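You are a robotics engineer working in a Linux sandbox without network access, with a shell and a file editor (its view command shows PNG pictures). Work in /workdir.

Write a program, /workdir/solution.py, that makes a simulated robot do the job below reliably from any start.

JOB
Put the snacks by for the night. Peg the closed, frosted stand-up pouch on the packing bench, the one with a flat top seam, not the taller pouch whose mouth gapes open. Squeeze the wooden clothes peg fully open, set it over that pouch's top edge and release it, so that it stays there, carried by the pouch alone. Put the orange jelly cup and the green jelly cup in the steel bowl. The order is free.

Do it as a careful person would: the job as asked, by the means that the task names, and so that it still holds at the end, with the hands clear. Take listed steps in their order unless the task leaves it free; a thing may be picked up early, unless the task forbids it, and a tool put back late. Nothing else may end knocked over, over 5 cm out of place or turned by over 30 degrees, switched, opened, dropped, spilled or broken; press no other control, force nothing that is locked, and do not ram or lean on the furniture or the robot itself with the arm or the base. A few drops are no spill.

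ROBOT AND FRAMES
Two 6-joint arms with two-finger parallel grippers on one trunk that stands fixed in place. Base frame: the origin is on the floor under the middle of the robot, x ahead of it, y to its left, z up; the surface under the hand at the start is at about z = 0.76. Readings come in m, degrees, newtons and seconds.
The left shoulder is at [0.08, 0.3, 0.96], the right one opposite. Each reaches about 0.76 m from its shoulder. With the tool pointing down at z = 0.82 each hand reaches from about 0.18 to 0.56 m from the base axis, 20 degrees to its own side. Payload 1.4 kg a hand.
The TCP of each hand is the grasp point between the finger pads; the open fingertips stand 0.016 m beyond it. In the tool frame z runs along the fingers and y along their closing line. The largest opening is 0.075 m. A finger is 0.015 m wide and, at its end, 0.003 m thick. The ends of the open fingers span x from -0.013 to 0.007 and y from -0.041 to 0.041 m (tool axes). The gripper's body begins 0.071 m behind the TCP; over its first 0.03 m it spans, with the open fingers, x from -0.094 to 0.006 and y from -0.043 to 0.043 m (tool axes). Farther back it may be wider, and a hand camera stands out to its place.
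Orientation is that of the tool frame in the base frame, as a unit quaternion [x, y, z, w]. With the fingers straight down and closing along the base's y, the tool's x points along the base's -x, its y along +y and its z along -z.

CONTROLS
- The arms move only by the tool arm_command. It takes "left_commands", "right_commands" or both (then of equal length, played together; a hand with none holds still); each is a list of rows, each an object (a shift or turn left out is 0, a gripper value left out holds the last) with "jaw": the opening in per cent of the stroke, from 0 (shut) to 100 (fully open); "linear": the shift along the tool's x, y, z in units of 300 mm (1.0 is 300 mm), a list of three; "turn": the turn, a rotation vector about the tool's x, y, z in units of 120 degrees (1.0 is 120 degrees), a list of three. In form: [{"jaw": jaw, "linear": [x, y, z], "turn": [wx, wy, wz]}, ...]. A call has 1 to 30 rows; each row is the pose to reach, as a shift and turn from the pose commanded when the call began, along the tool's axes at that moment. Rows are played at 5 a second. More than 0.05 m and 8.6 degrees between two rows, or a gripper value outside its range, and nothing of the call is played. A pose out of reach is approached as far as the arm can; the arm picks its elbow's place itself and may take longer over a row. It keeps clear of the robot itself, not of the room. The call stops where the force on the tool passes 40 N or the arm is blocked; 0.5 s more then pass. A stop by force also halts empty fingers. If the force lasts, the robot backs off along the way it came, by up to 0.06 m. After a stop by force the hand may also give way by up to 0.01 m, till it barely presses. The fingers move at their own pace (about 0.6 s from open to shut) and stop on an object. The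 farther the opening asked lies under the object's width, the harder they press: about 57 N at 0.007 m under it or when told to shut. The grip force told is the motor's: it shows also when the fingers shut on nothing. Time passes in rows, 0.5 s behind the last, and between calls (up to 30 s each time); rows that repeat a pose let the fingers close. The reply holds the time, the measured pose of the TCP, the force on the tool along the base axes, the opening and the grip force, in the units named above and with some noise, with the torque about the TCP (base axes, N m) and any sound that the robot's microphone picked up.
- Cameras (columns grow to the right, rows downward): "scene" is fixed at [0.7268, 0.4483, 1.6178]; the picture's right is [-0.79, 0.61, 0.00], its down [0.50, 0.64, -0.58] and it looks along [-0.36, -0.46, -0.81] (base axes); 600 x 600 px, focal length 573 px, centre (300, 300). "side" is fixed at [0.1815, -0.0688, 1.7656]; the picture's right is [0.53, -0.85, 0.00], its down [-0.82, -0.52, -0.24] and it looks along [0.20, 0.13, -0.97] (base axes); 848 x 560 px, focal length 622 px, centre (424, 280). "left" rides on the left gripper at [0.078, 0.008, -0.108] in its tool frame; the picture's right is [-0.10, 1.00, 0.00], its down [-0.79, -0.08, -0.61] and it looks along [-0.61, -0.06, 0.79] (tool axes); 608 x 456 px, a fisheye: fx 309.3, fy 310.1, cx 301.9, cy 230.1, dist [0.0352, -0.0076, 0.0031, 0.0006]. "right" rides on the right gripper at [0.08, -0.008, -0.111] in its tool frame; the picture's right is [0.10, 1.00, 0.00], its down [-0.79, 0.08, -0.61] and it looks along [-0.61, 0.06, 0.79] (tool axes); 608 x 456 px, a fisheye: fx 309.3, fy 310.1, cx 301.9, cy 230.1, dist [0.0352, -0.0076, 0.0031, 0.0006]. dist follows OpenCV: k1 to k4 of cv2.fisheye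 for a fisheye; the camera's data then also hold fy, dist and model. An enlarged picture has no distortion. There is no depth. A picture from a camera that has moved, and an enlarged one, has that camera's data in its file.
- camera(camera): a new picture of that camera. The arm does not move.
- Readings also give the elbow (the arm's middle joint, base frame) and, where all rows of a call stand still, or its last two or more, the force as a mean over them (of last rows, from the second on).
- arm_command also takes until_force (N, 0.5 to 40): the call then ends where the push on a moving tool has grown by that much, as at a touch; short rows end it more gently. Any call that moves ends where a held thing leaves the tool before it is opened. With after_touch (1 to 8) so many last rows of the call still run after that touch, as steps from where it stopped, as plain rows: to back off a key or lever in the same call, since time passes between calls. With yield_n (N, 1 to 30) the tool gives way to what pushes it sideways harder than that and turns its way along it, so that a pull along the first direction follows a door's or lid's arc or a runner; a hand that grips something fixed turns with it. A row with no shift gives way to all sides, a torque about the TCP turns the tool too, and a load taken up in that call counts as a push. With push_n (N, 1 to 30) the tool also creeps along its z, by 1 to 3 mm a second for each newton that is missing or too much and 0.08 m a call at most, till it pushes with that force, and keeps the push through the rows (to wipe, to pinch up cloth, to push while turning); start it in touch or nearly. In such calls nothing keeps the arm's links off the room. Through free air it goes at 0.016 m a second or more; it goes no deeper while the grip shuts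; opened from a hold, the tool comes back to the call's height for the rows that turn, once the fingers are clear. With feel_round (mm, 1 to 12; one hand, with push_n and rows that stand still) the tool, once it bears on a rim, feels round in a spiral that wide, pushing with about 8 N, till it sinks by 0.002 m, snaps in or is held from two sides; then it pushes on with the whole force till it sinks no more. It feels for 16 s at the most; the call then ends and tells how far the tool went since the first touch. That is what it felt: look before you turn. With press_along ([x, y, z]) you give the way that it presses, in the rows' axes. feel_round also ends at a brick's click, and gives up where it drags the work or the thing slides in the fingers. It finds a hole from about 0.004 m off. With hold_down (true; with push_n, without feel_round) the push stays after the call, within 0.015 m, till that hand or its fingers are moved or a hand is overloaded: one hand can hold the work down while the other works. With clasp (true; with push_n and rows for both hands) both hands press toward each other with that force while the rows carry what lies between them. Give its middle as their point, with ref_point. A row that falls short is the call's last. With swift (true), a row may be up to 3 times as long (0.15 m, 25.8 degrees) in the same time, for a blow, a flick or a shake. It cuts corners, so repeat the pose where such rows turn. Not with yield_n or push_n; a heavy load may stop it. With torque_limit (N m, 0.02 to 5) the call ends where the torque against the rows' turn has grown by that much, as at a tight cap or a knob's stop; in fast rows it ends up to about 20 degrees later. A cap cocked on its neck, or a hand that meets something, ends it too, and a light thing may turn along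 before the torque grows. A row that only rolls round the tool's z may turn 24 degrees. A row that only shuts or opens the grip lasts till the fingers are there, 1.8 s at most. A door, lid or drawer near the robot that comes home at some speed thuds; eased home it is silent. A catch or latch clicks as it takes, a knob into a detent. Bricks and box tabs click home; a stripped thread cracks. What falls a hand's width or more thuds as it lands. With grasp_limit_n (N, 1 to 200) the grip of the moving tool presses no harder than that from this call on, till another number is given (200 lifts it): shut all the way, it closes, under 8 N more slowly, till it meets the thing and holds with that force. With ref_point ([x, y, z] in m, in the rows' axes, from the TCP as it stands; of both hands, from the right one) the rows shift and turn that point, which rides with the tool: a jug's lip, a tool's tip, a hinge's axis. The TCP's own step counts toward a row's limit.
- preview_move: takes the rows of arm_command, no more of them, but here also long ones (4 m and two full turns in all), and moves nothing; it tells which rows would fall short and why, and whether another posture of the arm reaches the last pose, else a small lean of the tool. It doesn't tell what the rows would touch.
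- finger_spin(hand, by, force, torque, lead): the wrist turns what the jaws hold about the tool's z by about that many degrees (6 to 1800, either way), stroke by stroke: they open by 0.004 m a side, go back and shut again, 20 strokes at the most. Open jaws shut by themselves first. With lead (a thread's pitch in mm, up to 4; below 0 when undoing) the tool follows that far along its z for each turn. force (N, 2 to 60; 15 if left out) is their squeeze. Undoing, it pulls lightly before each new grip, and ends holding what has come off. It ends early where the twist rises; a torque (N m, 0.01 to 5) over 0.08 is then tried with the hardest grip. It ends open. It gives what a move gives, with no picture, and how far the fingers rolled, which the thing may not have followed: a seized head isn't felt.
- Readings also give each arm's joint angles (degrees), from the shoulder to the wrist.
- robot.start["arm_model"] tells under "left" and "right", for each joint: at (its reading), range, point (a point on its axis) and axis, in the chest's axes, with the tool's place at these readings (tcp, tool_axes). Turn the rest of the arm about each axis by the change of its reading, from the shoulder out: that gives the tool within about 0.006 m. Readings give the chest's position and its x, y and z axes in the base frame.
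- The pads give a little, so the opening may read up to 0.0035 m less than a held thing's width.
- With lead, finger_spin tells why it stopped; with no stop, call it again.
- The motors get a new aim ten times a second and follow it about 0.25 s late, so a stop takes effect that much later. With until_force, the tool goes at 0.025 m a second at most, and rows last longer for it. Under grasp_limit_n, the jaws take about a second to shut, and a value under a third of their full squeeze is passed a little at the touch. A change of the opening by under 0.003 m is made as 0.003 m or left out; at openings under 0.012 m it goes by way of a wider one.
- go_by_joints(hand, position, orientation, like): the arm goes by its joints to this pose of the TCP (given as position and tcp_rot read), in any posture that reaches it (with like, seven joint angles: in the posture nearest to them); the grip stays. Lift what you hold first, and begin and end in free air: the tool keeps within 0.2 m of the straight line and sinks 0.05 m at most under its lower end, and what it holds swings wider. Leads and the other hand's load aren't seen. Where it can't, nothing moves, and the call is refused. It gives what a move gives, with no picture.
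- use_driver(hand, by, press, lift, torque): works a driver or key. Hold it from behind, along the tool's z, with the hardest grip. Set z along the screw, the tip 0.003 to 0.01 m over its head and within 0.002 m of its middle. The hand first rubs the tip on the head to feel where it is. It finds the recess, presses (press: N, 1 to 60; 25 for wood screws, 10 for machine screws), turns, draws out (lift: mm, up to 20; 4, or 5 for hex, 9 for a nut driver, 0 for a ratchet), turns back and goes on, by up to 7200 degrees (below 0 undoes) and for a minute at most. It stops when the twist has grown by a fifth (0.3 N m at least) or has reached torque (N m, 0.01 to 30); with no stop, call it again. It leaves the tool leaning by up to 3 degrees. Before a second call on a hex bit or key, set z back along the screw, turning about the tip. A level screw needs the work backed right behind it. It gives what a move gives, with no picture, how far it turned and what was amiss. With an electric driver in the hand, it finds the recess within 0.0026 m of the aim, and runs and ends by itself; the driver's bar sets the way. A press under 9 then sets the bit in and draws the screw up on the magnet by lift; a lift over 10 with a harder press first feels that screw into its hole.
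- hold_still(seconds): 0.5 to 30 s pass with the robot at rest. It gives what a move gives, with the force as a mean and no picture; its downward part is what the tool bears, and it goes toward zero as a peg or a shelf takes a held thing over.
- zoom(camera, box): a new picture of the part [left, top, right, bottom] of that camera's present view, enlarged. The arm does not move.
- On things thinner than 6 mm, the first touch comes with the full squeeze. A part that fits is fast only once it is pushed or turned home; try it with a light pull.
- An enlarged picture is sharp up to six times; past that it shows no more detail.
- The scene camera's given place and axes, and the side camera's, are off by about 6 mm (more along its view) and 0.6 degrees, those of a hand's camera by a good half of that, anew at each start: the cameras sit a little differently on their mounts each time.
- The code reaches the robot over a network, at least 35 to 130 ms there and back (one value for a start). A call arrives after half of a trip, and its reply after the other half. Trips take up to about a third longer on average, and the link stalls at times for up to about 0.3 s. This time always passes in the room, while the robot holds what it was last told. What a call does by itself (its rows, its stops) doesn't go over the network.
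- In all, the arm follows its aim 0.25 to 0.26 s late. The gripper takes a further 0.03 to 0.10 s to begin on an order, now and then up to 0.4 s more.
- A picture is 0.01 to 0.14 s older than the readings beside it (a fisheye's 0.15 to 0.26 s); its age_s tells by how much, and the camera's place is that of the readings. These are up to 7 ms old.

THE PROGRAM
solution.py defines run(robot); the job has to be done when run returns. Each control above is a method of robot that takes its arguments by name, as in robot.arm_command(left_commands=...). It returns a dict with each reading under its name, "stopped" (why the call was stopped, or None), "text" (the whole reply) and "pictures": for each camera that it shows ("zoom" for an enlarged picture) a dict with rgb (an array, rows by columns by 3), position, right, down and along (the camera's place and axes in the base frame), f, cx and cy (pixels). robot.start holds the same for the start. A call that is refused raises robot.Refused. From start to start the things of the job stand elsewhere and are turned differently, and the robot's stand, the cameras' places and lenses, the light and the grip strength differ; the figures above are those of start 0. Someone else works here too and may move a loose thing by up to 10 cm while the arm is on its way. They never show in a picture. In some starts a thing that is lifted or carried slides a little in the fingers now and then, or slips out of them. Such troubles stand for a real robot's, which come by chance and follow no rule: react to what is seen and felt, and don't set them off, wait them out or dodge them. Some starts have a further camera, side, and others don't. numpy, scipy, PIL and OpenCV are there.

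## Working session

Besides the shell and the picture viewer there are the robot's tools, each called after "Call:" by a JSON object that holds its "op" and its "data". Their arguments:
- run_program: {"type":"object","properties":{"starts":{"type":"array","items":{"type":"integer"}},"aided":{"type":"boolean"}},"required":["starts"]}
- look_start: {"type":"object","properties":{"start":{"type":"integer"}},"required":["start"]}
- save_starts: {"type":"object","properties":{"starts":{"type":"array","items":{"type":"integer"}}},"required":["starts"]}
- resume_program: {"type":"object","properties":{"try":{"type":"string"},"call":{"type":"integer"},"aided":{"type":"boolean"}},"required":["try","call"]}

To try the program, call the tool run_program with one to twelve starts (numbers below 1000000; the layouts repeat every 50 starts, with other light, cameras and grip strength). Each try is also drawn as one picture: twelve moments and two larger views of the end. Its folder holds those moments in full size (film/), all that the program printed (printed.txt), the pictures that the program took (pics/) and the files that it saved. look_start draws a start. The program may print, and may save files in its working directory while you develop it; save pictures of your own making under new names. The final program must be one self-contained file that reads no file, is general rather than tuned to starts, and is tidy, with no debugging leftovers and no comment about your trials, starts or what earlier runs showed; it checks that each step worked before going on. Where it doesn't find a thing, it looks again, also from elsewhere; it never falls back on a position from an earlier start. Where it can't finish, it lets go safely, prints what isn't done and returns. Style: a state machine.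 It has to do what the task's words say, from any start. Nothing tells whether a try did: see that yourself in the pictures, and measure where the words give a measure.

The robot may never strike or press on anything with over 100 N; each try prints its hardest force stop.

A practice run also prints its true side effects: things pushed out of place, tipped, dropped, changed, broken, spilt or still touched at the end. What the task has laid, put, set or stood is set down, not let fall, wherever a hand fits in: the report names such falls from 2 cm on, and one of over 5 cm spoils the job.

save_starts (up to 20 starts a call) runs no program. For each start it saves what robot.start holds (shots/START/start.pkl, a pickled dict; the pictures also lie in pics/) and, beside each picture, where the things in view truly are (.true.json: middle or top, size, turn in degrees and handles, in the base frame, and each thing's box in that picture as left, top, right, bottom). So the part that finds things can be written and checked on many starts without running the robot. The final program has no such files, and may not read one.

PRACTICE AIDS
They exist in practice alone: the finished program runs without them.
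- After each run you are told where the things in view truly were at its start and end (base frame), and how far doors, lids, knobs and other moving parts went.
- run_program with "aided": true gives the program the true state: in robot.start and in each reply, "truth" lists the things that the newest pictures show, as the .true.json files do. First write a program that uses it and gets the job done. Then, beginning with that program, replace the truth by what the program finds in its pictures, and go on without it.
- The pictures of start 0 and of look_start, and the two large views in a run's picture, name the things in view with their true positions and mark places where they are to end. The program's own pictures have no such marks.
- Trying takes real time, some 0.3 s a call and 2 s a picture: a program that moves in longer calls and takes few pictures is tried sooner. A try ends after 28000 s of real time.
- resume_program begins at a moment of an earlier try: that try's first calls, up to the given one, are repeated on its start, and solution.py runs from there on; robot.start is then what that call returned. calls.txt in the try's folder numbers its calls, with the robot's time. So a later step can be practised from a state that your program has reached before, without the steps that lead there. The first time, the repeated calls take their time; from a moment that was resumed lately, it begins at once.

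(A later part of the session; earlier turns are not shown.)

Call:
{"op": "run_program", "data": {"starts": [37,38,39,40,41,42,43,44,45,46]}}

```text
start 37: the program ran to its end; ended at 837 s after 482 calls; force stops 1, the hardest at 48 N; side effects: none; picture: runs/129_start37/film.png
truly, at the start (base frame, m): clothes peg jaw middle [0.251, -0.006, 0.769], turned to -0.0 degrees (shut 0.0, open 12.0); clothes peg middle [0.253, -0.002, 0.763], turned -120.0 degrees; green wafer roll pouch middle [0.437, 0.135, 0.84], turned -164.0 degrees; jelly cup middle [0.28, 0.068, 0.771], turned -32.0 degrees; steel mixing bowl middle [0.561, -0.196, 0.805], turned -141.0 degrees; jelly cup middle [0.363, -0.166, 0.771], turned 148.0 degrees; memo pad middle [0.529, 0.28, 0.764], turned -110.0 degrees; sealer timer dial middle [0.511, -0.415, 0.791], turned to 0.0 degrees (shut 0.0, open 240.0); clear wrapper middle [0.571, 0.311, 0.76], its own corners [[0.538, 0.349, 0.76], [0.53, 0.28, 0.76], [0.605, 0.272, 0.76], [0.612, 0.341, 0.76]], 100% lying open; sealer arm middle [0.663, -0.42, 0.902], turned to -0.0 degrees (shut 0.0, open 20.0); heat sealer middle [0.68, -0.42, 0.809], turned -90.0 degrees; tea carton flap middle [0.677, 0.162, 0.768], turned to 52.0 degrees (shut 0.0, open 88.0); foil tea packet middle [0.745, 0.167, 0.77], turned 94.0 degrees; tea carton middle [0.743, 0.167, 0.772], turned 94.0 degrees; spiral biscuit middle [0.802, 0.413, 0.791], turned 128.0 degrees; spiral biscuit middle [0.807, 0.387, 0.777], turned 137.0 degrees
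truly, at the end (base frame, m): clothes peg jaw middle [0.424, 0.121, 0.95], turned to 6.8 degrees (shut 0.0, open 12.0); clothes peg middle [0.423, 0.127, 0.955], turned 162.0 degrees; green wafer roll pouch middle [0.437, 0.134, 0.84], turned -163.0 degrees; jelly cup middle [0.547, -0.177, 0.775], turned -149.0 degrees; steel mixing bowl middle [0.561, -0.196, 0.805], turned -141.0 degrees; jelly cup middle [0.552, -0.213, 0.775], turned -159.0 degrees; memo pad middle [0.529, 0.28, 0.764], turned -110.0 degrees; sealer timer dial middle [0.511, -0.415, 0.791], turned to 0.0 degrees (shut 0.0, open 240.0); clear wrapper middle [0.571, 0.311, 0.76], its own corners [[0.538, 0.349, 0.76], [0.53, 0.28, 0.76], [0.605, 0.272, 0.76], [0.612, 0.341, 0.76]], 100% lying open; sealer arm middle [0.663, -0.42, 0.902], turned to -0.0 degrees (shut 0.0, open 20.0); tea carton flap middle [0.677, 0.162, 0.768], turned to 52.0 degrees (shut 0.0, open 88.0); heat sealer middle [0.68, -0.42, 0.809], turned -90.0 degrees
truly, parts that move: clothes peg jaw turns from 0 (shut) to 12 (open) degrees: -0 at the start, -0 to 12 on the way, 6.8 at the end; sealer timer dial turns from 0 (shut) to 240 (open) degrees: 0 at the start, 0 to 0 on the way, 0 at the end; sealer arm turns from 0 (shut) to 20 (open) degrees: -0 at the start, -0 to -0 on the way, -0 at the end; tea carton flap turns from 0 (shut) to 88 (open) degrees: 52 at the start, 52 to 52 on the way, 52 at the end
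take: no clear way for the left arm
recover: no clear way for the right arm
take: no clear way for the left arm
take: no clear way for the left arm
take: no clear way for the left arm
take: no clear way for the left arm
inspect: no clear way for the right arm
take: no clear way for the left arm
close_in: the fingers do not get to the peg
take: no clear way for the right arm
take: the right arm stopped: stopped in row 6 (right hand): the force on the tool passed its limit at 48 N (the readings are from after the stop); the commanded pose is now the measured one
inspect: the peg is not where it was
All done.

start 38: the program ran to its end; ended at 469 s after 261 calls; force stops 0; side effects: none; picture: runs/129_start38/film.png
truly, at the start (base frame, m): clothes peg jaw middle [0.488, -0.036, 0.769], turned to -0.0 degrees (shut 0.0, open 12.0); clothes peg middle [0.488, -0.031, 0.763], turned -86.0 degrees; green wafer roll pouch middle [0.637, 0.032, 0.84], turned 133.0 degrees; jelly cup middle [0.434, 0.271, 0.771], turned -134.0 degrees; steel mixing bowl middle [0.656, -0.207, 0.805], turned -19.0 degrees; jelly cup middle [0.434, -0.082, 0.771], turned -80.0 degrees; sealer timer dial middle [0.611, -0.415, 0.791], turned to 0.0 degrees (shut 0.0, open 240.0); memo pad middle [0.629, 0.28, 0.764], turned -110.0 degrees; clear wrapper middle [0.671, 0.311, 0.76], its own corners [[0.638, 0.349, 0.76], [0.63, 0.28, 0.76], [0.705, 0.272, 0.76], [0.712, 0.341, 0.76]], 100% lying open; sealer arm middle [0.763, -0.42, 0.902], turned to -0.0 degrees (shut 0.0, open 20.0); heat sealer middle [0.78, -0.42, 0.809], turned -90.0 degrees; tea carton flap middle [0.777, 0.162, 0.768], turned to 52.0 degrees (shut 0.0, open 88.0)
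truly, at the end (base frame, m): clothes peg jaw middle [0.621, 0.048, 0.948], turned to 7.4 degrees (shut 0.0, open 12.0); clothes peg middle [0.616, 0.043, 0.952], turned 135.0 degrees; green wafer roll pouch middle [0.637, 0.032, 0.84], turned 134.0 degrees; jelly cup middle [0.65, -0.183, 0.775], turned -170.0 degrees; steel mixing bowl middle [0.656, -0.207, 0.805], turned -19.0 degrees; jelly cup middle [0.643, -0.221, 0.775], turned -89.0 degrees; sealer timer dial middle [0.611, -0.415, 0.791], turned to 0.0 degrees (shut 0.0, open 240.0); memo pad middle [0.629, 0.28, 0.764], turned -110.0 degrees; clear wrapper middle [0.671, 0.311, 0.76], its own corners [[0.638, 0.349, 0.76], [0.63, 0.28, 0.76], [0.705, 0.272, 0.76], [0.712, 0.341, 0.76]], 100% lying open; sealer arm middle [0.763, -0.42, 0.902], turned to -0.0 degrees (shut 0.0, open 20.0)
truly, parts that move: clothes peg jaw turns from 0 (shut) to 12 (open) degrees: -0 at the start, -0 to 12 on the way, 7.4 at the end; sealer timer dial turns from 0 (shut) to 240 (open) degrees: 0 at the start, 0 to 0 on the way, 0 at the end; sealer arm turns from 0 (shut) to 20 (open) degrees: -0 at the start, -0 to -0 on the way, -0 at the end; tea carton flap turns from 0 (shut) to 88 (open) degrees: 52 at the start, 52 to 52 on the way, 52 at the end
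All done.

start 39: the program ran to its end; ended at 429 s after 237 calls; force stops 0; side effects: none; picture: runs/129_start39/film.png
truly, at the start (base frame, m): clothes peg jaw middle [0.393, -0.023, 0.769], turned to -0.0 degrees (shut 0.0, open 12.0); clothes peg middle [0.388, -0.024, 0.763], turned 7.0 degrees; green wafer roll pouch middle [0.613, 0.027, 0.84], turned -83.0 degrees; jelly cup middle [0.281, 0.044, 0.771], turned -106.0 degrees; steel mixing bowl middle [0.552, -0.279, 0.805], turned -100.0 degrees; jelly cup middle [0.366, -0.244, 0.771], turned 87.0 degrees; memo pad middle [0.529, 0.23, 0.764], turned -110.0 degrees; clear wrapper middle [0.571, 0.261, 0.76], its own corners [[0.538, 0.299, 0.76], [0.53, 0.23, 0.76], [0.605, 0.222, 0.76], [0.612, 0.291, 0.76]], 100% lying open; sealer timer dial middle [0.511, -0.465, 0.791], turned to 0.0 degrees (shut 0.0, open 240.0); sealer arm middle [0.663, -0.47, 0.902], turned to -0.0 degrees (shut 0.0, open 20.0); heat sealer middle [0.68, -0.47, 0.809], turned -90.0 degrees; tea carton flap middle [0.677, 0.112, 0.768], turned to 52.0 degrees (shut 0.0, open 88.0); tea carton middle [0.743, 0.117, 0.772], turned 94.0 degrees; spiral biscuit middle [0.802, 0.363, 0.791], turned 128.0 degrees; spiral biscuit middle [0.801, 0.36, 0.778], turned -111.0 degrees; spiral biscuit middle [0.807, 0.337, 0.777], turned 137.0 degrees
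truly, at the end (base frame, m): clothes peg jaw middle [0.606, 0.054, 0.947], turned to 5.9 degrees (shut 0.0, open 12.0); clothes peg middle [0.613, 0.055, 0.952], turned 74.0 degrees; green wafer roll pouch middle [0.613, 0.028, 0.84], turned -83.0 degrees; jelly cup middle [0.536, -0.294, 0.776], turned -130.0 degrees; steel mixing bowl middle [0.552, -0.279, 0.805], turned -100.0 degrees; jelly cup middle [0.543, -0.26, 0.775], turned -9.0 degrees; sealer timer dial middle [0.511, -0.465, 0.791], turned to 0.0 degrees (shut 0.0, open 240.0); memo pad middle [0.529, 0.23, 0.764], turned -110.0 degrees; clear wrapper middle [0.571, 0.261, 0.76], its own corners [[0.538, 0.299, 0.76], [0.53, 0.23, 0.76], [0.605, 0.222, 0.76], [0.612, 0.291, 0.76]], 100% lying open; sealer arm middle [0.663, -0.47, 0.902], turned to -0.0 degrees (shut 0.0, open 20.0); heat sealer middle [0.68, -0.47, 0.809], turned -90.0 degrees
truly, parts that move: clothes peg jaw turns from 0 (shut) to 12 (open) degrees: -0 at the start, -0 to 12 on the way, 5.9 at the end; sealer timer dial turns from 0 (shut) to 240 (open) degrees: 0 at the start, 0 to 0 on the way, 0 at the end; sealer arm turns from 0 (shut) to 20 (open) degrees: -0 at the start, -0 to -0 on the way, -0 at the end; tea carton flap turns from 0 (shut) to 88 (open) degrees: 52 at the start, 52 to 52 on the way, 52 at the end
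take: the peg is not where it was
All done.

start 40: the program ran to its end; ended at 417 s after 227 calls; force stops 0; side effects: none; picture: runs/129_start40/film.png
truly, at the start (base frame, m): clothes peg jaw middle [0.295, 0.114, 0.769], turned to -0.0 degrees (shut 0.0, open 12.0); clothes peg middle [0.29, 0.113, 0.763], turned 10.0 degrees; green wafer roll pouch middle [0.559, 0.189, 0.84], turned -30.0 degrees; jelly cup middle [0.369, 0.253, 0.771], turned 36.0 degrees; steel mixing bowl middle [0.547, -0.178, 0.805], turned -27.0 degrees; jelly cup middle [0.276, -0.108, 0.771], turned -52.0 degrees; sealer timer dial middle [0.511, -0.365, 0.791], turned to 0.0 degrees (shut 0.0, open 240.0); memo pad middle [0.529, 0.33, 0.764], turned -110.0 degrees; clear wrapper middle [0.571, 0.361, 0.76], its own corners [[0.538, 0.399, 0.76], [0.53, 0.33, 0.76], [0.605, 0.322, 0.76], [0.612, 0.391, 0.76]], 100% lying open; sealer arm middle [0.663, -0.37, 0.902], turned to -0.0 degrees (shut 0.0, open 20.0); heat sealer middle [0.68, -0.37, 0.809], turned -90.0 degrees; tea carton flap middle [0.677, 0.212, 0.768], turned to 52.0 degrees (shut 0.0, open 88.0); foil tea packet middle [0.745, 0.217, 0.77], turned 94.0 degrees; tea carton middle [0.743, 0.217, 0.772], turned 94.0 degrees; spiral biscuit middle [0.807, 0.437, 0.777], turned 137.0 degrees; spiral biscuit middle [0.802, 0.463, 0.791], turned 128.0 degrees
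truly, at the end (base frame, m): clothes peg jaw middle [0.543, 0.195, 0.949], turned to 6.2 degrees (shut 0.0, open 12.0); clothes peg middle [0.547, 0.2, 0.953], turned 142.0 degrees; green wafer roll pouch middle [0.559, 0.189, 0.84], turned -30.0 degrees; jelly cup middle [0.53, -0.196, 0.775], turned 41.0 degrees; steel mixing bowl middle [0.547, -0.178, 0.805], turned -27.0 degrees; jelly cup middle [0.538, -0.159, 0.775], turned -131.0 degrees; sealer timer dial middle [0.511, -0.365, 0.791], turned to 0.0 degrees (shut 0.0, open 240.0); memo pad middle [0.529, 0.33, 0.764], turned -110.0 degrees; sealer arm middle [0.663, -0.37, 0.902], turned to -0.0 degrees (shut 0.0, open 20.0); clear wrapper middle [0.571, 0.361, 0.76], its own corners [[0.538, 0.399, 0.76], [0.53, 0.33, 0.76], [0.605, 0.322, 0.76], [0.612, 0.391, 0.76]], 100% lying open; heat sealer middle [0.68, -0.37, 0.809], turned -90.0 degrees; tea carton flap middle [0.677, 0.212, 0.768], turned to 52.0 degrees (shut 0.0, open 88.0)
truly, parts that move: clothes peg jaw turns from 0 (shut) to 12 (open) degrees: -0 at the start, -0 to 12 on the way, 6.2 at the end; sealer timer dial turns from 0 (shut) to 240 (open) degrees: 0 at the start, 0 to 0 on the way, 0 at the end; sealer arm turns from 0 (shut) to 20 (open) degrees: -0 at the start, -0 to -0 on the way, -0 at the end; tea carton flap turns from 0 (shut) to 88 (open) degrees: 52 at the start, 52 to 52 on the way, 52 at the end
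All done.

start 41: the program ran to its end; ended at 236 s after 196 calls; force stops 0; side effects: none; picture: runs/129_start41/film.png
truly, at the start (base frame, m): clothes peg jaw middle [0.373, 0.071, 0.769], turned to -0.0 degrees (shut 0.0, open 12.0); clothes peg middle [0.37, 0.067, 0.763], turned 52.0 degrees; green wafer roll pouch middle [0.643, 0.122, 0.84], turned 87.0 degrees; jelly cup middle [0.429, 0.181, 0.771], turned -20.0 degrees; steel mixing bowl middle [0.677, -0.125, 0.805], turned 97.0 degrees; jelly cup middle [0.379, -0.17, 0.771], turned 93.0 degrees; memo pad middle [0.579, 0.28, 0.764], turned -110.0 degrees; sealer timer dial middle [0.561, -0.415, 0.791], turned to 0.0 degrees (shut 0.0, open 240.0); clear wrapper middle [0.621, 0.311, 0.76], its own corners [[0.588, 0.349, 0.76], [0.58, 0.28, 0.76], [0.655, 0.272, 0.76], [0.662, 0.341, 0.76]], 100% lying open; sealer arm middle [0.713, -0.42, 0.902], turned to -0.0 degrees (shut 0.0, open 20.0); heat sealer middle [0.73, -0.42, 0.809], turned -90.0 degrees; tea carton flap middle [0.727, 0.162, 0.768], turned to 52.0 degrees (shut 0.0, open 88.0); foil tea packet middle [0.795, 0.167, 0.77], turned 94.0 degrees; tea carton middle [0.793, 0.167, 0.772], turned 94.0 degrees
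truly, at the end (base frame, m): clothes peg jaw middle [0.373, 0.071, 0.769], turned to -0.0 degrees (shut 0.0, open 12.0); clothes peg middle [0.37, 0.067, 0.763], turned 52.0 degrees; green wafer roll pouch middle [0.643, 0.122, 0.84], turned 87.0 degrees; jelly cup middle [0.684, -0.149, 0.775], turned -46.0 degrees; steel mixing bowl middle [0.677, -0.125, 0.805], turned 97.0 degrees; jelly cup middle [0.671, -0.1, 0.775], turned 80.0 degrees; sealer timer dial middle [0.561, -0.415, 0.791], turned to 0.0 degrees (shut 0.0, open 240.0); memo pad middle [0.579, 0.28, 0.764], turned -110.0 degrees; sealer arm middle [0.713, -0.42, 0.902], turned to -0.0 degrees (shut 0.0, open 20.0); clear wrapper middle [0.621, 0.311, 0.76], its own corners [[0.588, 0.349, 0.76], [0.58, 0.28, 0.76], [0.655, 0.272, 0.76], [0.662, 0.341, 0.76]], 100% lying open
truly, parts that move: clothes peg jaw turns from 0 (shut) to 12 (open) degrees: -0 at the start, -0 to -0 on the way, -0 at the end; sealer timer dial turns from 0 (shut) to 240 (open) degrees: 0 at the start, 0 to 0 on the way, 0 at the end; sealer arm turns from 0 (shut) to 20 (open) degrees: -0 at the start, -0 to -0 on the way, -0 at the end; tea carton flap turns from 0 (shut) to 88 (open) degrees: 52 at the start, 52 to 52 on the way, 52 at the end
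inspect: the top of the pouch is out of reach
inspect: the top of the pouch is out of reach
inspect: the top of the pouch is out of reach
inspect: the top of the pouch is out of reach
inspect: the top of the pouch is out of reach
inspect: the top of the pouch is out of reach
inspect: the top of the pouch is out of reach
inspect: the top of the pouch is out of reach
inspect: the top of the pouch is out of reach
inspect: the top of the pouch is out of reach
inspect: the top of the pouch is out of reach
inspect: the top of the pouch is out of reach
inspect: the top of the pouch is out of reach
inspect: the top of the pouch is out of reach
inspect: the top of the pouch is out of reach
inspect: the top of the pouch is out of reach
inspect: the top of the pouch is out of reach
inspect: the top of the pouch is out of reach
inspect: the top of the pouch is out of reach
inspect: the top of the pouch is out of reach
inspect: the top of the pouch is out of reach
inspect: the top of the pouch is out of reach
inspect: the top of the pouch is out of reach
inspect: the top of the pouch is out of reach
inspect: the top of the pouch is out of reach
inspect: the top of the pouch is out of reach
inspect: the top of the pouch is out of reach
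inspect: the top of the pouch is out of reach
inspect: the top of the pouch is out of reach
inspect: the top of the pouch is out of reach
inspect: the top of the pouch is out of reach
inspect: the top of the pouch is out of reach
inspect: the top of the pouch is out of reach
Not done: the peg on the closed pouch

start 42: the program ran to its end; ended at 486 s after 255 calls; force stops 0; side effects: none; picture: runs/129_start42/film.png
truly, at the start (base frame, m): clothes peg jaw middle [0.495, 0.029, 0.769], turned to -0.0 degrees (shut 0.0, open 12.0); clothes peg middle [0.49, 0.027, 0.763], turned 20.0 degrees; green wafer roll pouch middle [0.607, 0.111, 0.84], turned -82.0 degrees; jelly cup middle [0.495, 0.109, 0.771], turned -114.0 degrees; steel mixing bowl middle [0.695, -0.219, 0.805], turned 57.0 degrees; jelly cup middle [0.515, -0.12, 0.771], turned 123.0 degrees; sealer timer dial middle [0.611, -0.415, 0.791], turned to 0.0 degrees (shut 0.0, open 240.0); memo pad middle [0.629, 0.28, 0.764], turned -110.0 degrees; clear wrapper middle [0.671, 0.311, 0.76], its own corners [[0.638, 0.349, 0.76], [0.63, 0.28, 0.76], [0.705, 0.272, 0.76], [0.712, 0.341, 0.76]], 100% lying open; sealer arm middle [0.763, -0.42, 0.902], turned to -0.0 degrees (shut 0.0, open 20.0); heat sealer middle [0.78, -0.42, 0.809], turned -90.0 degrees; tea carton flap middle [0.777, 0.162, 0.768], turned to 52.0 degrees (shut 0.0, open 88.0)
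truly, at the end (base frame, m): clothes peg jaw middle [0.603, 0.123, 0.948], turned to 6.8 degrees (shut 0.0, open 12.0); clothes peg middle [0.61, 0.123, 0.953], turned 83.0 degrees; green wafer roll pouch middle [0.608, 0.111, 0.84], turned -82.0 degrees; jelly cup middle [0.686, -0.198, 0.775], turned -60.0 degrees; steel mixing bowl middle [0.695, -0.219, 0.805], turned 57.0 degrees; jelly cup middle [0.698, -0.243, 0.775], turned 105.0 degrees; sealer timer dial middle [0.611, -0.415, 0.791], turned to 0.0 degrees (shut 0.0, open 240.0); memo pad middle [0.629, 0.28, 0.764], turned -110.0 degrees; clear wrapper middle [0.671, 0.311, 0.76], its own corners [[0.638, 0.349, 0.76], [0.63, 0.28, 0.76], [0.705, 0.272, 0.76], [0.712, 0.341, 0.76]], 100% lying open; sealer arm middle [0.763, -0.42, 0.902], turned to -0.0 degrees (shut 0.0, open 20.0)
truly, parts that move: clothes peg jaw turns from 0 (shut) to 12 (open) degrees: -0 at the start, -0 to 12 on the way, 6.8 at the end; sealer timer dial turns from 0 (shut) to 240 (open) degrees: 0 at the start, 0 to 0 on the way, 0 at the end; sealer arm turns from 0 (shut) to 20 (open) degrees: -0 at the start, -0 to -0 on the way, -0 at the end; tea carton flap turns from 0 (shut) to 88 (open) degrees: 52 at the start, 52 to 52 on the way, 52 at the end
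take: the orange cup is not where it was
All done.

start 43: the program ran to its end; ended at 487 s after 256 calls; force stops 0; side effects: none; picture: runs/129_start43/film.png
truly, at the start (base frame, m): clothes peg jaw middle [0.42, 0.081, 0.769], turned to -0.0 degrees (shut 0.0, open 12.0); clothes peg middle [0.415, 0.082, 0.763], turned -15.0 degrees; green wafer roll pouch middle [0.559, 0.134, 0.84], turned -84.0 degrees; jelly cup middle [0.308, 0.262, 0.771], turned 112.0 degrees; steel mixing bowl middle [0.657, -0.243, 0.805], turned -163.0 degrees; jelly cup middle [0.464, -0.048, 0.771], turned 112.0 degrees; memo pad middle [0.579, 0.28, 0.764], turned -110.0 degrees; sealer timer dial middle [0.561, -0.415, 0.791], turned to 0.0 degrees (shut 0.0, open 240.0); clear wrapper middle [0.621, 0.311, 0.76], its own corners [[0.588, 0.349, 0.76], [0.58, 0.28, 0.76], [0.655, 0.272, 0.76], [0.662, 0.341, 0.76]], 100% lying open; sealer arm middle [0.713, -0.42, 0.902], turned to -0.0 degrees (shut 0.0, open 20.0); heat sealer middle [0.73, -0.42, 0.809], turned -90.0 degrees; tea carton flap middle [0.727, 0.162, 0.768], turned to 52.0 degrees (shut 0.0, open 88.0); foil tea packet middle [0.795, 0.167, 0.77], turned 94.0 degrees; tea carton middle [0.793, 0.167, 0.772], turned 94.0 degrees
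truly, at the end (base frame, m): clothes peg jaw middle [0.555, 0.147, 0.95], turned to 6.5 degrees (shut 0.0, open 12.0); clothes peg middle [0.562, 0.148, 0.954], turned 79.0 degrees; green wafer roll pouch middle [0.559, 0.134, 0.84], turned -84.0 degrees; jelly cup middle [0.66, -0.268, 0.775], turned 155.0 degrees; steel mixing bowl middle [0.657, -0.243, 0.805], turned -163.0 degrees; jelly cup middle [0.639, -0.229, 0.775], turned 74.0 degrees; sealer timer dial middle [0.561, -0.415, 0.791], turned to 0.0 degrees (shut 0.0, open 240.0); memo pad middle [0.579, 0.28, 0.764], turned -110.0 degrees; clear wrapper middle [0.621, 0.311, 0.76], its own corners [[0.588, 0.349, 0.76], [0.58, 0.28, 0.76], [0.655, 0.272, 0.76], [0.662, 0.341, 0.76]], 100% lying open; sealer arm middle [0.713, -0.42, 0.902], turned to -0.0 degrees (shut 0.0, open 20.0)
truly, parts that move: clothes peg jaw turns from 0 (shut) to 12 (open) degrees: -0 at the start, -0 to 12 on the way, 6.5 at the end; sealer timer dial turns from 0 (shut) to 240 (open) degrees: 0 at the start, 0 to 0 on the way, 0 at the end; sealer arm turns from 0 (shut) to 20 (open) degrees: -0 at the start, -0 to -0 on the way, -0 at the end; tea carton flap turns from 0 (shut) to 88 (open) degrees: 52 at the start, 52 to 52 on the way, 52 at the end
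All done.

start 44: the program ran to its end; ended at 442 s after 235 calls; force stops 1, the hardest at 40 N; side effects: jelly cup was let fall 2 cm into its place; picture: runs/129_start44/film.png
truly, at the start (base frame, m): clothes peg jaw middle [0.35, 0.126, 0.769], turned to -0.0 degrees (shut 0.0, open 12.0); clothes peg middle [0.354, 0.123, 0.763], turned 143.0 degrees; green wafer roll pouch middle [0.537, 0.155, 0.84], turned 20.0 degrees; jelly cup middle [0.375, 0.196, 0.771], turned 40.0 degrees; steel mixing bowl middle [0.764, -0.092, 0.805], turned 44.0 degrees; jelly cup middle [0.568, -0.083, 0.771], turned 12.0 degrees; sealer timer dial middle [0.611, -0.365, 0.791], turned to 0.0 degrees (shut 0.0, open 240.0); memo pad middle [0.629, 0.33, 0.764], turned -110.0 degrees; clear wrapper middle [0.671, 0.361, 0.76], its own corners [[0.638, 0.399, 0.76], [0.63, 0.33, 0.76], [0.705, 0.322, 0.76], [0.712, 0.391, 0.76]], 100% lying open; sealer arm middle [0.763, -0.37, 0.902], turned to -0.0 degrees (shut 0.0, open 20.0); heat sealer middle [0.78, -0.37, 0.809], turned -90.0 degrees; tea carton flap middle [0.777, 0.212, 0.768], turned to 52.0 degrees (shut 0.0, open 88.0)
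truly, at the end (base frame, m): clothes peg jaw middle [0.515, 0.144, 0.948], turned to 5.8 degrees (shut 0.0, open 12.0); clothes peg middle [0.513, 0.15, 0.953], turned -171.0 degrees; green wafer roll pouch middle [0.537, 0.155, 0.84], turned 20.0 degrees; jelly cup middle [0.762, -0.115, 0.775], turned 37.0 degrees; steel mixing bowl middle [0.748, -0.099, 0.805], turned 46.0 degrees; jelly cup middle [0.754, -0.085, 0.777], turned -118.0 degrees; sealer timer dial middle [0.611, -0.365, 0.791], turned to 0.0 degrees (shut 0.0, open 240.0); memo pad middle [0.629, 0.33, 0.764], turned -110.0 degrees; clear wrapper middle [0.671, 0.361, 0.76], its own corners [[0.638, 0.399, 0.76], [0.63, 0.33, 0.76], [0.705, 0.322, 0.76], [0.712, 0.391, 0.76]], 100% lying open; sealer arm middle [0.763, -0.37, 0.902], turned to -0.0 degrees (shut 0.0, open 20.0)
truly, parts that move: clothes peg jaw turns from 0 (shut) to 12 (open) degrees: -0 at the start, -0 to 12 on the way, 5.8 at the end; sealer timer dial turns from 0 (shut) to 240 (open) degrees: 0 at the start, 0 to 0 on the way, 0 at the end; sealer arm turns from 0 (shut) to 20 (open) degrees: -0 at the start, -0 to -0 on the way, -0 at the end; tea carton flap turns from 0 (shut) to 88 (open) degrees: 52 at the start, 52 to 52 on the way, 52 at the end
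take: the green cup is not where it was
All done.

start 45: the program ran to its end; ended at 351 s after 187 calls; force stops 0; side effects: none; picture: runs/129_start45/film.png
truly, at the start (base frame, m): clothes peg jaw middle [0.258, -0.081, 0.769], turned to -0.0 degrees (shut 0.0, open 12.0); clothes peg middle [0.263, -0.08, 0.763], turned -171.0 degrees; green wafer roll pouch middle [0.527, 0.01, 0.84], turned -33.0 degrees; jelly cup middle [0.338, 0.024, 0.771], turned 117.0 degrees; steel mixing bowl middle [0.684, -0.192, 0.805], turned -21.0 degrees; jelly cup middle [0.399, -0.319, 0.771], turned 13.0 degrees; memo pad middle [0.529, 0.23, 0.764], turned -110.0 degrees; clear wrapper middle [0.571, 0.261, 0.76], its own corners [[0.538, 0.299, 0.76], [0.53, 0.23, 0.76], [0.605, 0.222, 0.76], [0.612, 0.291, 0.76]], 100% lying open; sealer timer dial middle [0.511, -0.465, 0.791], turned to 0.0 degrees (shut 0.0, open 240.0); sealer arm middle [0.663, -0.47, 0.902], turned to -0.0 degrees (shut 0.0, open 20.0); heat sealer middle [0.68, -0.47, 0.809], turned -90.0 degrees; tea carton flap middle [0.677, 0.112, 0.768], turned to 52.0 degrees (shut 0.0, open 88.0); foil tea packet middle [0.745, 0.117, 0.77], turned 94.0 degrees; tea carton middle [0.743, 0.117, 0.772], turned 94.0 degrees; spiral biscuit middle [0.802, 0.363, 0.791], turned 128.0 degrees; spiral biscuit middle [0.807, 0.337, 0.777], turned 137.0 degrees
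truly, at the end (base frame, m): clothes peg jaw middle [0.501, 0.025, 0.948], turned to 5.6 degrees (shut 0.0, open 12.0); clothes peg middle [0.505, 0.03, 0.953], turned 129.0 degrees; green wafer roll pouch middle [0.527, 0.011, 0.84], turned -34.0 degrees; jelly cup middle [0.669, -0.171, 0.775], turned 65.0 degrees; steel mixing bowl middle [0.684, -0.192, 0.805], turned -21.0 degrees; jelly cup middle [0.684, -0.21, 0.775], turned 31.0 degrees; memo pad middle [0.529, 0.23, 0.764], turned -110.0 degrees; sealer timer dial middle [0.511, -0.465, 0.791], turned to 0.0 degrees (shut 0.0, open 240.0); clear wrapper middle [0.571, 0.261, 0.76], its own corners [[0.538, 0.299, 0.76], [0.53, 0.23, 0.76], [0.605, 0.222, 0.76], [0.612, 0.291, 0.76]], 100% lying open; sealer arm middle [0.663, -0.47, 0.902], turned to -0.0 degrees (shut 0.0, open 20.0); heat sealer middle [0.68, -0.47, 0.809], turned -90.0 degrees
truly, parts that move: clothes peg jaw turns from 0 (shut) to 12 (open) degrees: -0 at the start, -0 to 12 on the way, 5.6 at the end; sealer timer dial turns from 0 (shut) to 240 (open) degrees: 0 at the start, 0 to 0 on the way, 0 at the end; sealer arm turns from 0 (shut) to 20 (open) degrees: -0 at the start, -0 to -0 on the way, -0 at the end; tea carton flap turns from 0 (shut) to 88 (open) degrees: 52 at the start, 52 to 52 on the way, 52 at the end
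All done.

start 46: the program ran to its end; ended at 519 s after 299 calls; force stops 0; side effects: none; picture: runs/129_start46/film.png
truly, at the start (base frame, m): clothes peg jaw middle [0.421, 0.051, 0.769], turned to -0.0 degrees (shut 0.0, open 12.0); clothes peg middle [0.418, 0.047, 0.763], turned 48.0 degrees; green wafer roll pouch middle [0.67, 0.115, 0.84], turned -114.0 degrees; jelly cup middle [0.432, 0.218, 0.771], turned -99.0 degrees; steel mixing bowl middle [0.619, -0.171, 0.805], turned 7.0 degrees; jelly cup middle [0.326, -0.092, 0.771], turned 169.0 degrees; memo pad middle [0.579, 0.28, 0.764], turned -110.0 degrees; sealer timer dial middle [0.561, -0.415, 0.791], turned to 0.0 degrees (shut 0.0, open 240.0); clear wrapper middle [0.621, 0.311, 0.76], its own corners [[0.588, 0.349, 0.76], [0.58, 0.28, 0.76], [0.655, 0.272, 0.76], [0.662, 0.341, 0.76]], 100% lying open; sealer arm middle [0.713, -0.42, 0.902], turned to -0.0 degrees (shut 0.0, open 20.0); heat sealer middle [0.73, -0.42, 0.809], turned -90.0 degrees; tea carton flap middle [0.727, 0.162, 0.768], turned to 52.0 degrees (shut 0.0, open 88.0); foil tea packet middle [0.795, 0.167, 0.77], turned 94.0 degrees; tea carton middle [0.793, 0.167, 0.772], turned 94.0 degrees
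truly, at the end (base frame, m): clothes peg jaw middle [0.648, 0.064, 0.948], turned to 5.0 degrees (shut 0.0, open 12.0); clothes peg middle [0.643, 0.067, 0.953], turned 140.0 degrees; green wafer roll pouch middle [0.668, 0.112, 0.84], turned -122.0 degrees; jelly cup middle [0.595, -0.165, 0.775], turned 146.0 degrees; steel mixing bowl middle [0.619, -0.171, 0.805], turned 7.0 degrees; jelly cup middle [0.626, -0.187, 0.775], turned 162.0 degrees; sealer timer dial middle [0.561, -0.415, 0.791], turned to 0.0 degrees (shut 0.0, open 240.0); memo pad middle [0.579, 0.28, 0.764], turned -110.0 degrees; sealer arm middle [0.713, -0.42, 0.902], turned to -0.0 degrees (shut 0.0, open 20.0); clear wrapper middle [0.621, 0.311, 0.76], its own corners [[0.588, 0.349, 0.76], [0.58, 0.28, 0.76], [0.655, 0.272, 0.76], [0.662, 0.341, 0.76]], 100% lying open
truly, parts that move: clothes peg jaw turns from 0 (shut) to 12 (open) degrees: -0 at the start, -0 to 12 on the way, 5 at the end; sealer timer dial turns from 0 (shut) to 240 (open) degrees: 0 at the start, 0 to 0 on the way, 0 at the end; sealer arm turns from 0 (shut) to 20 (open) degrees: -0 at the start, -0 to -0 on the way, -0 at the end; tea carton flap turns from 0 (shut) to 88 (open) degrees: 52 at the start, 52 to 52 on the way, 52 at the end
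lift: the peg is not held so that it opens well
All done.
```

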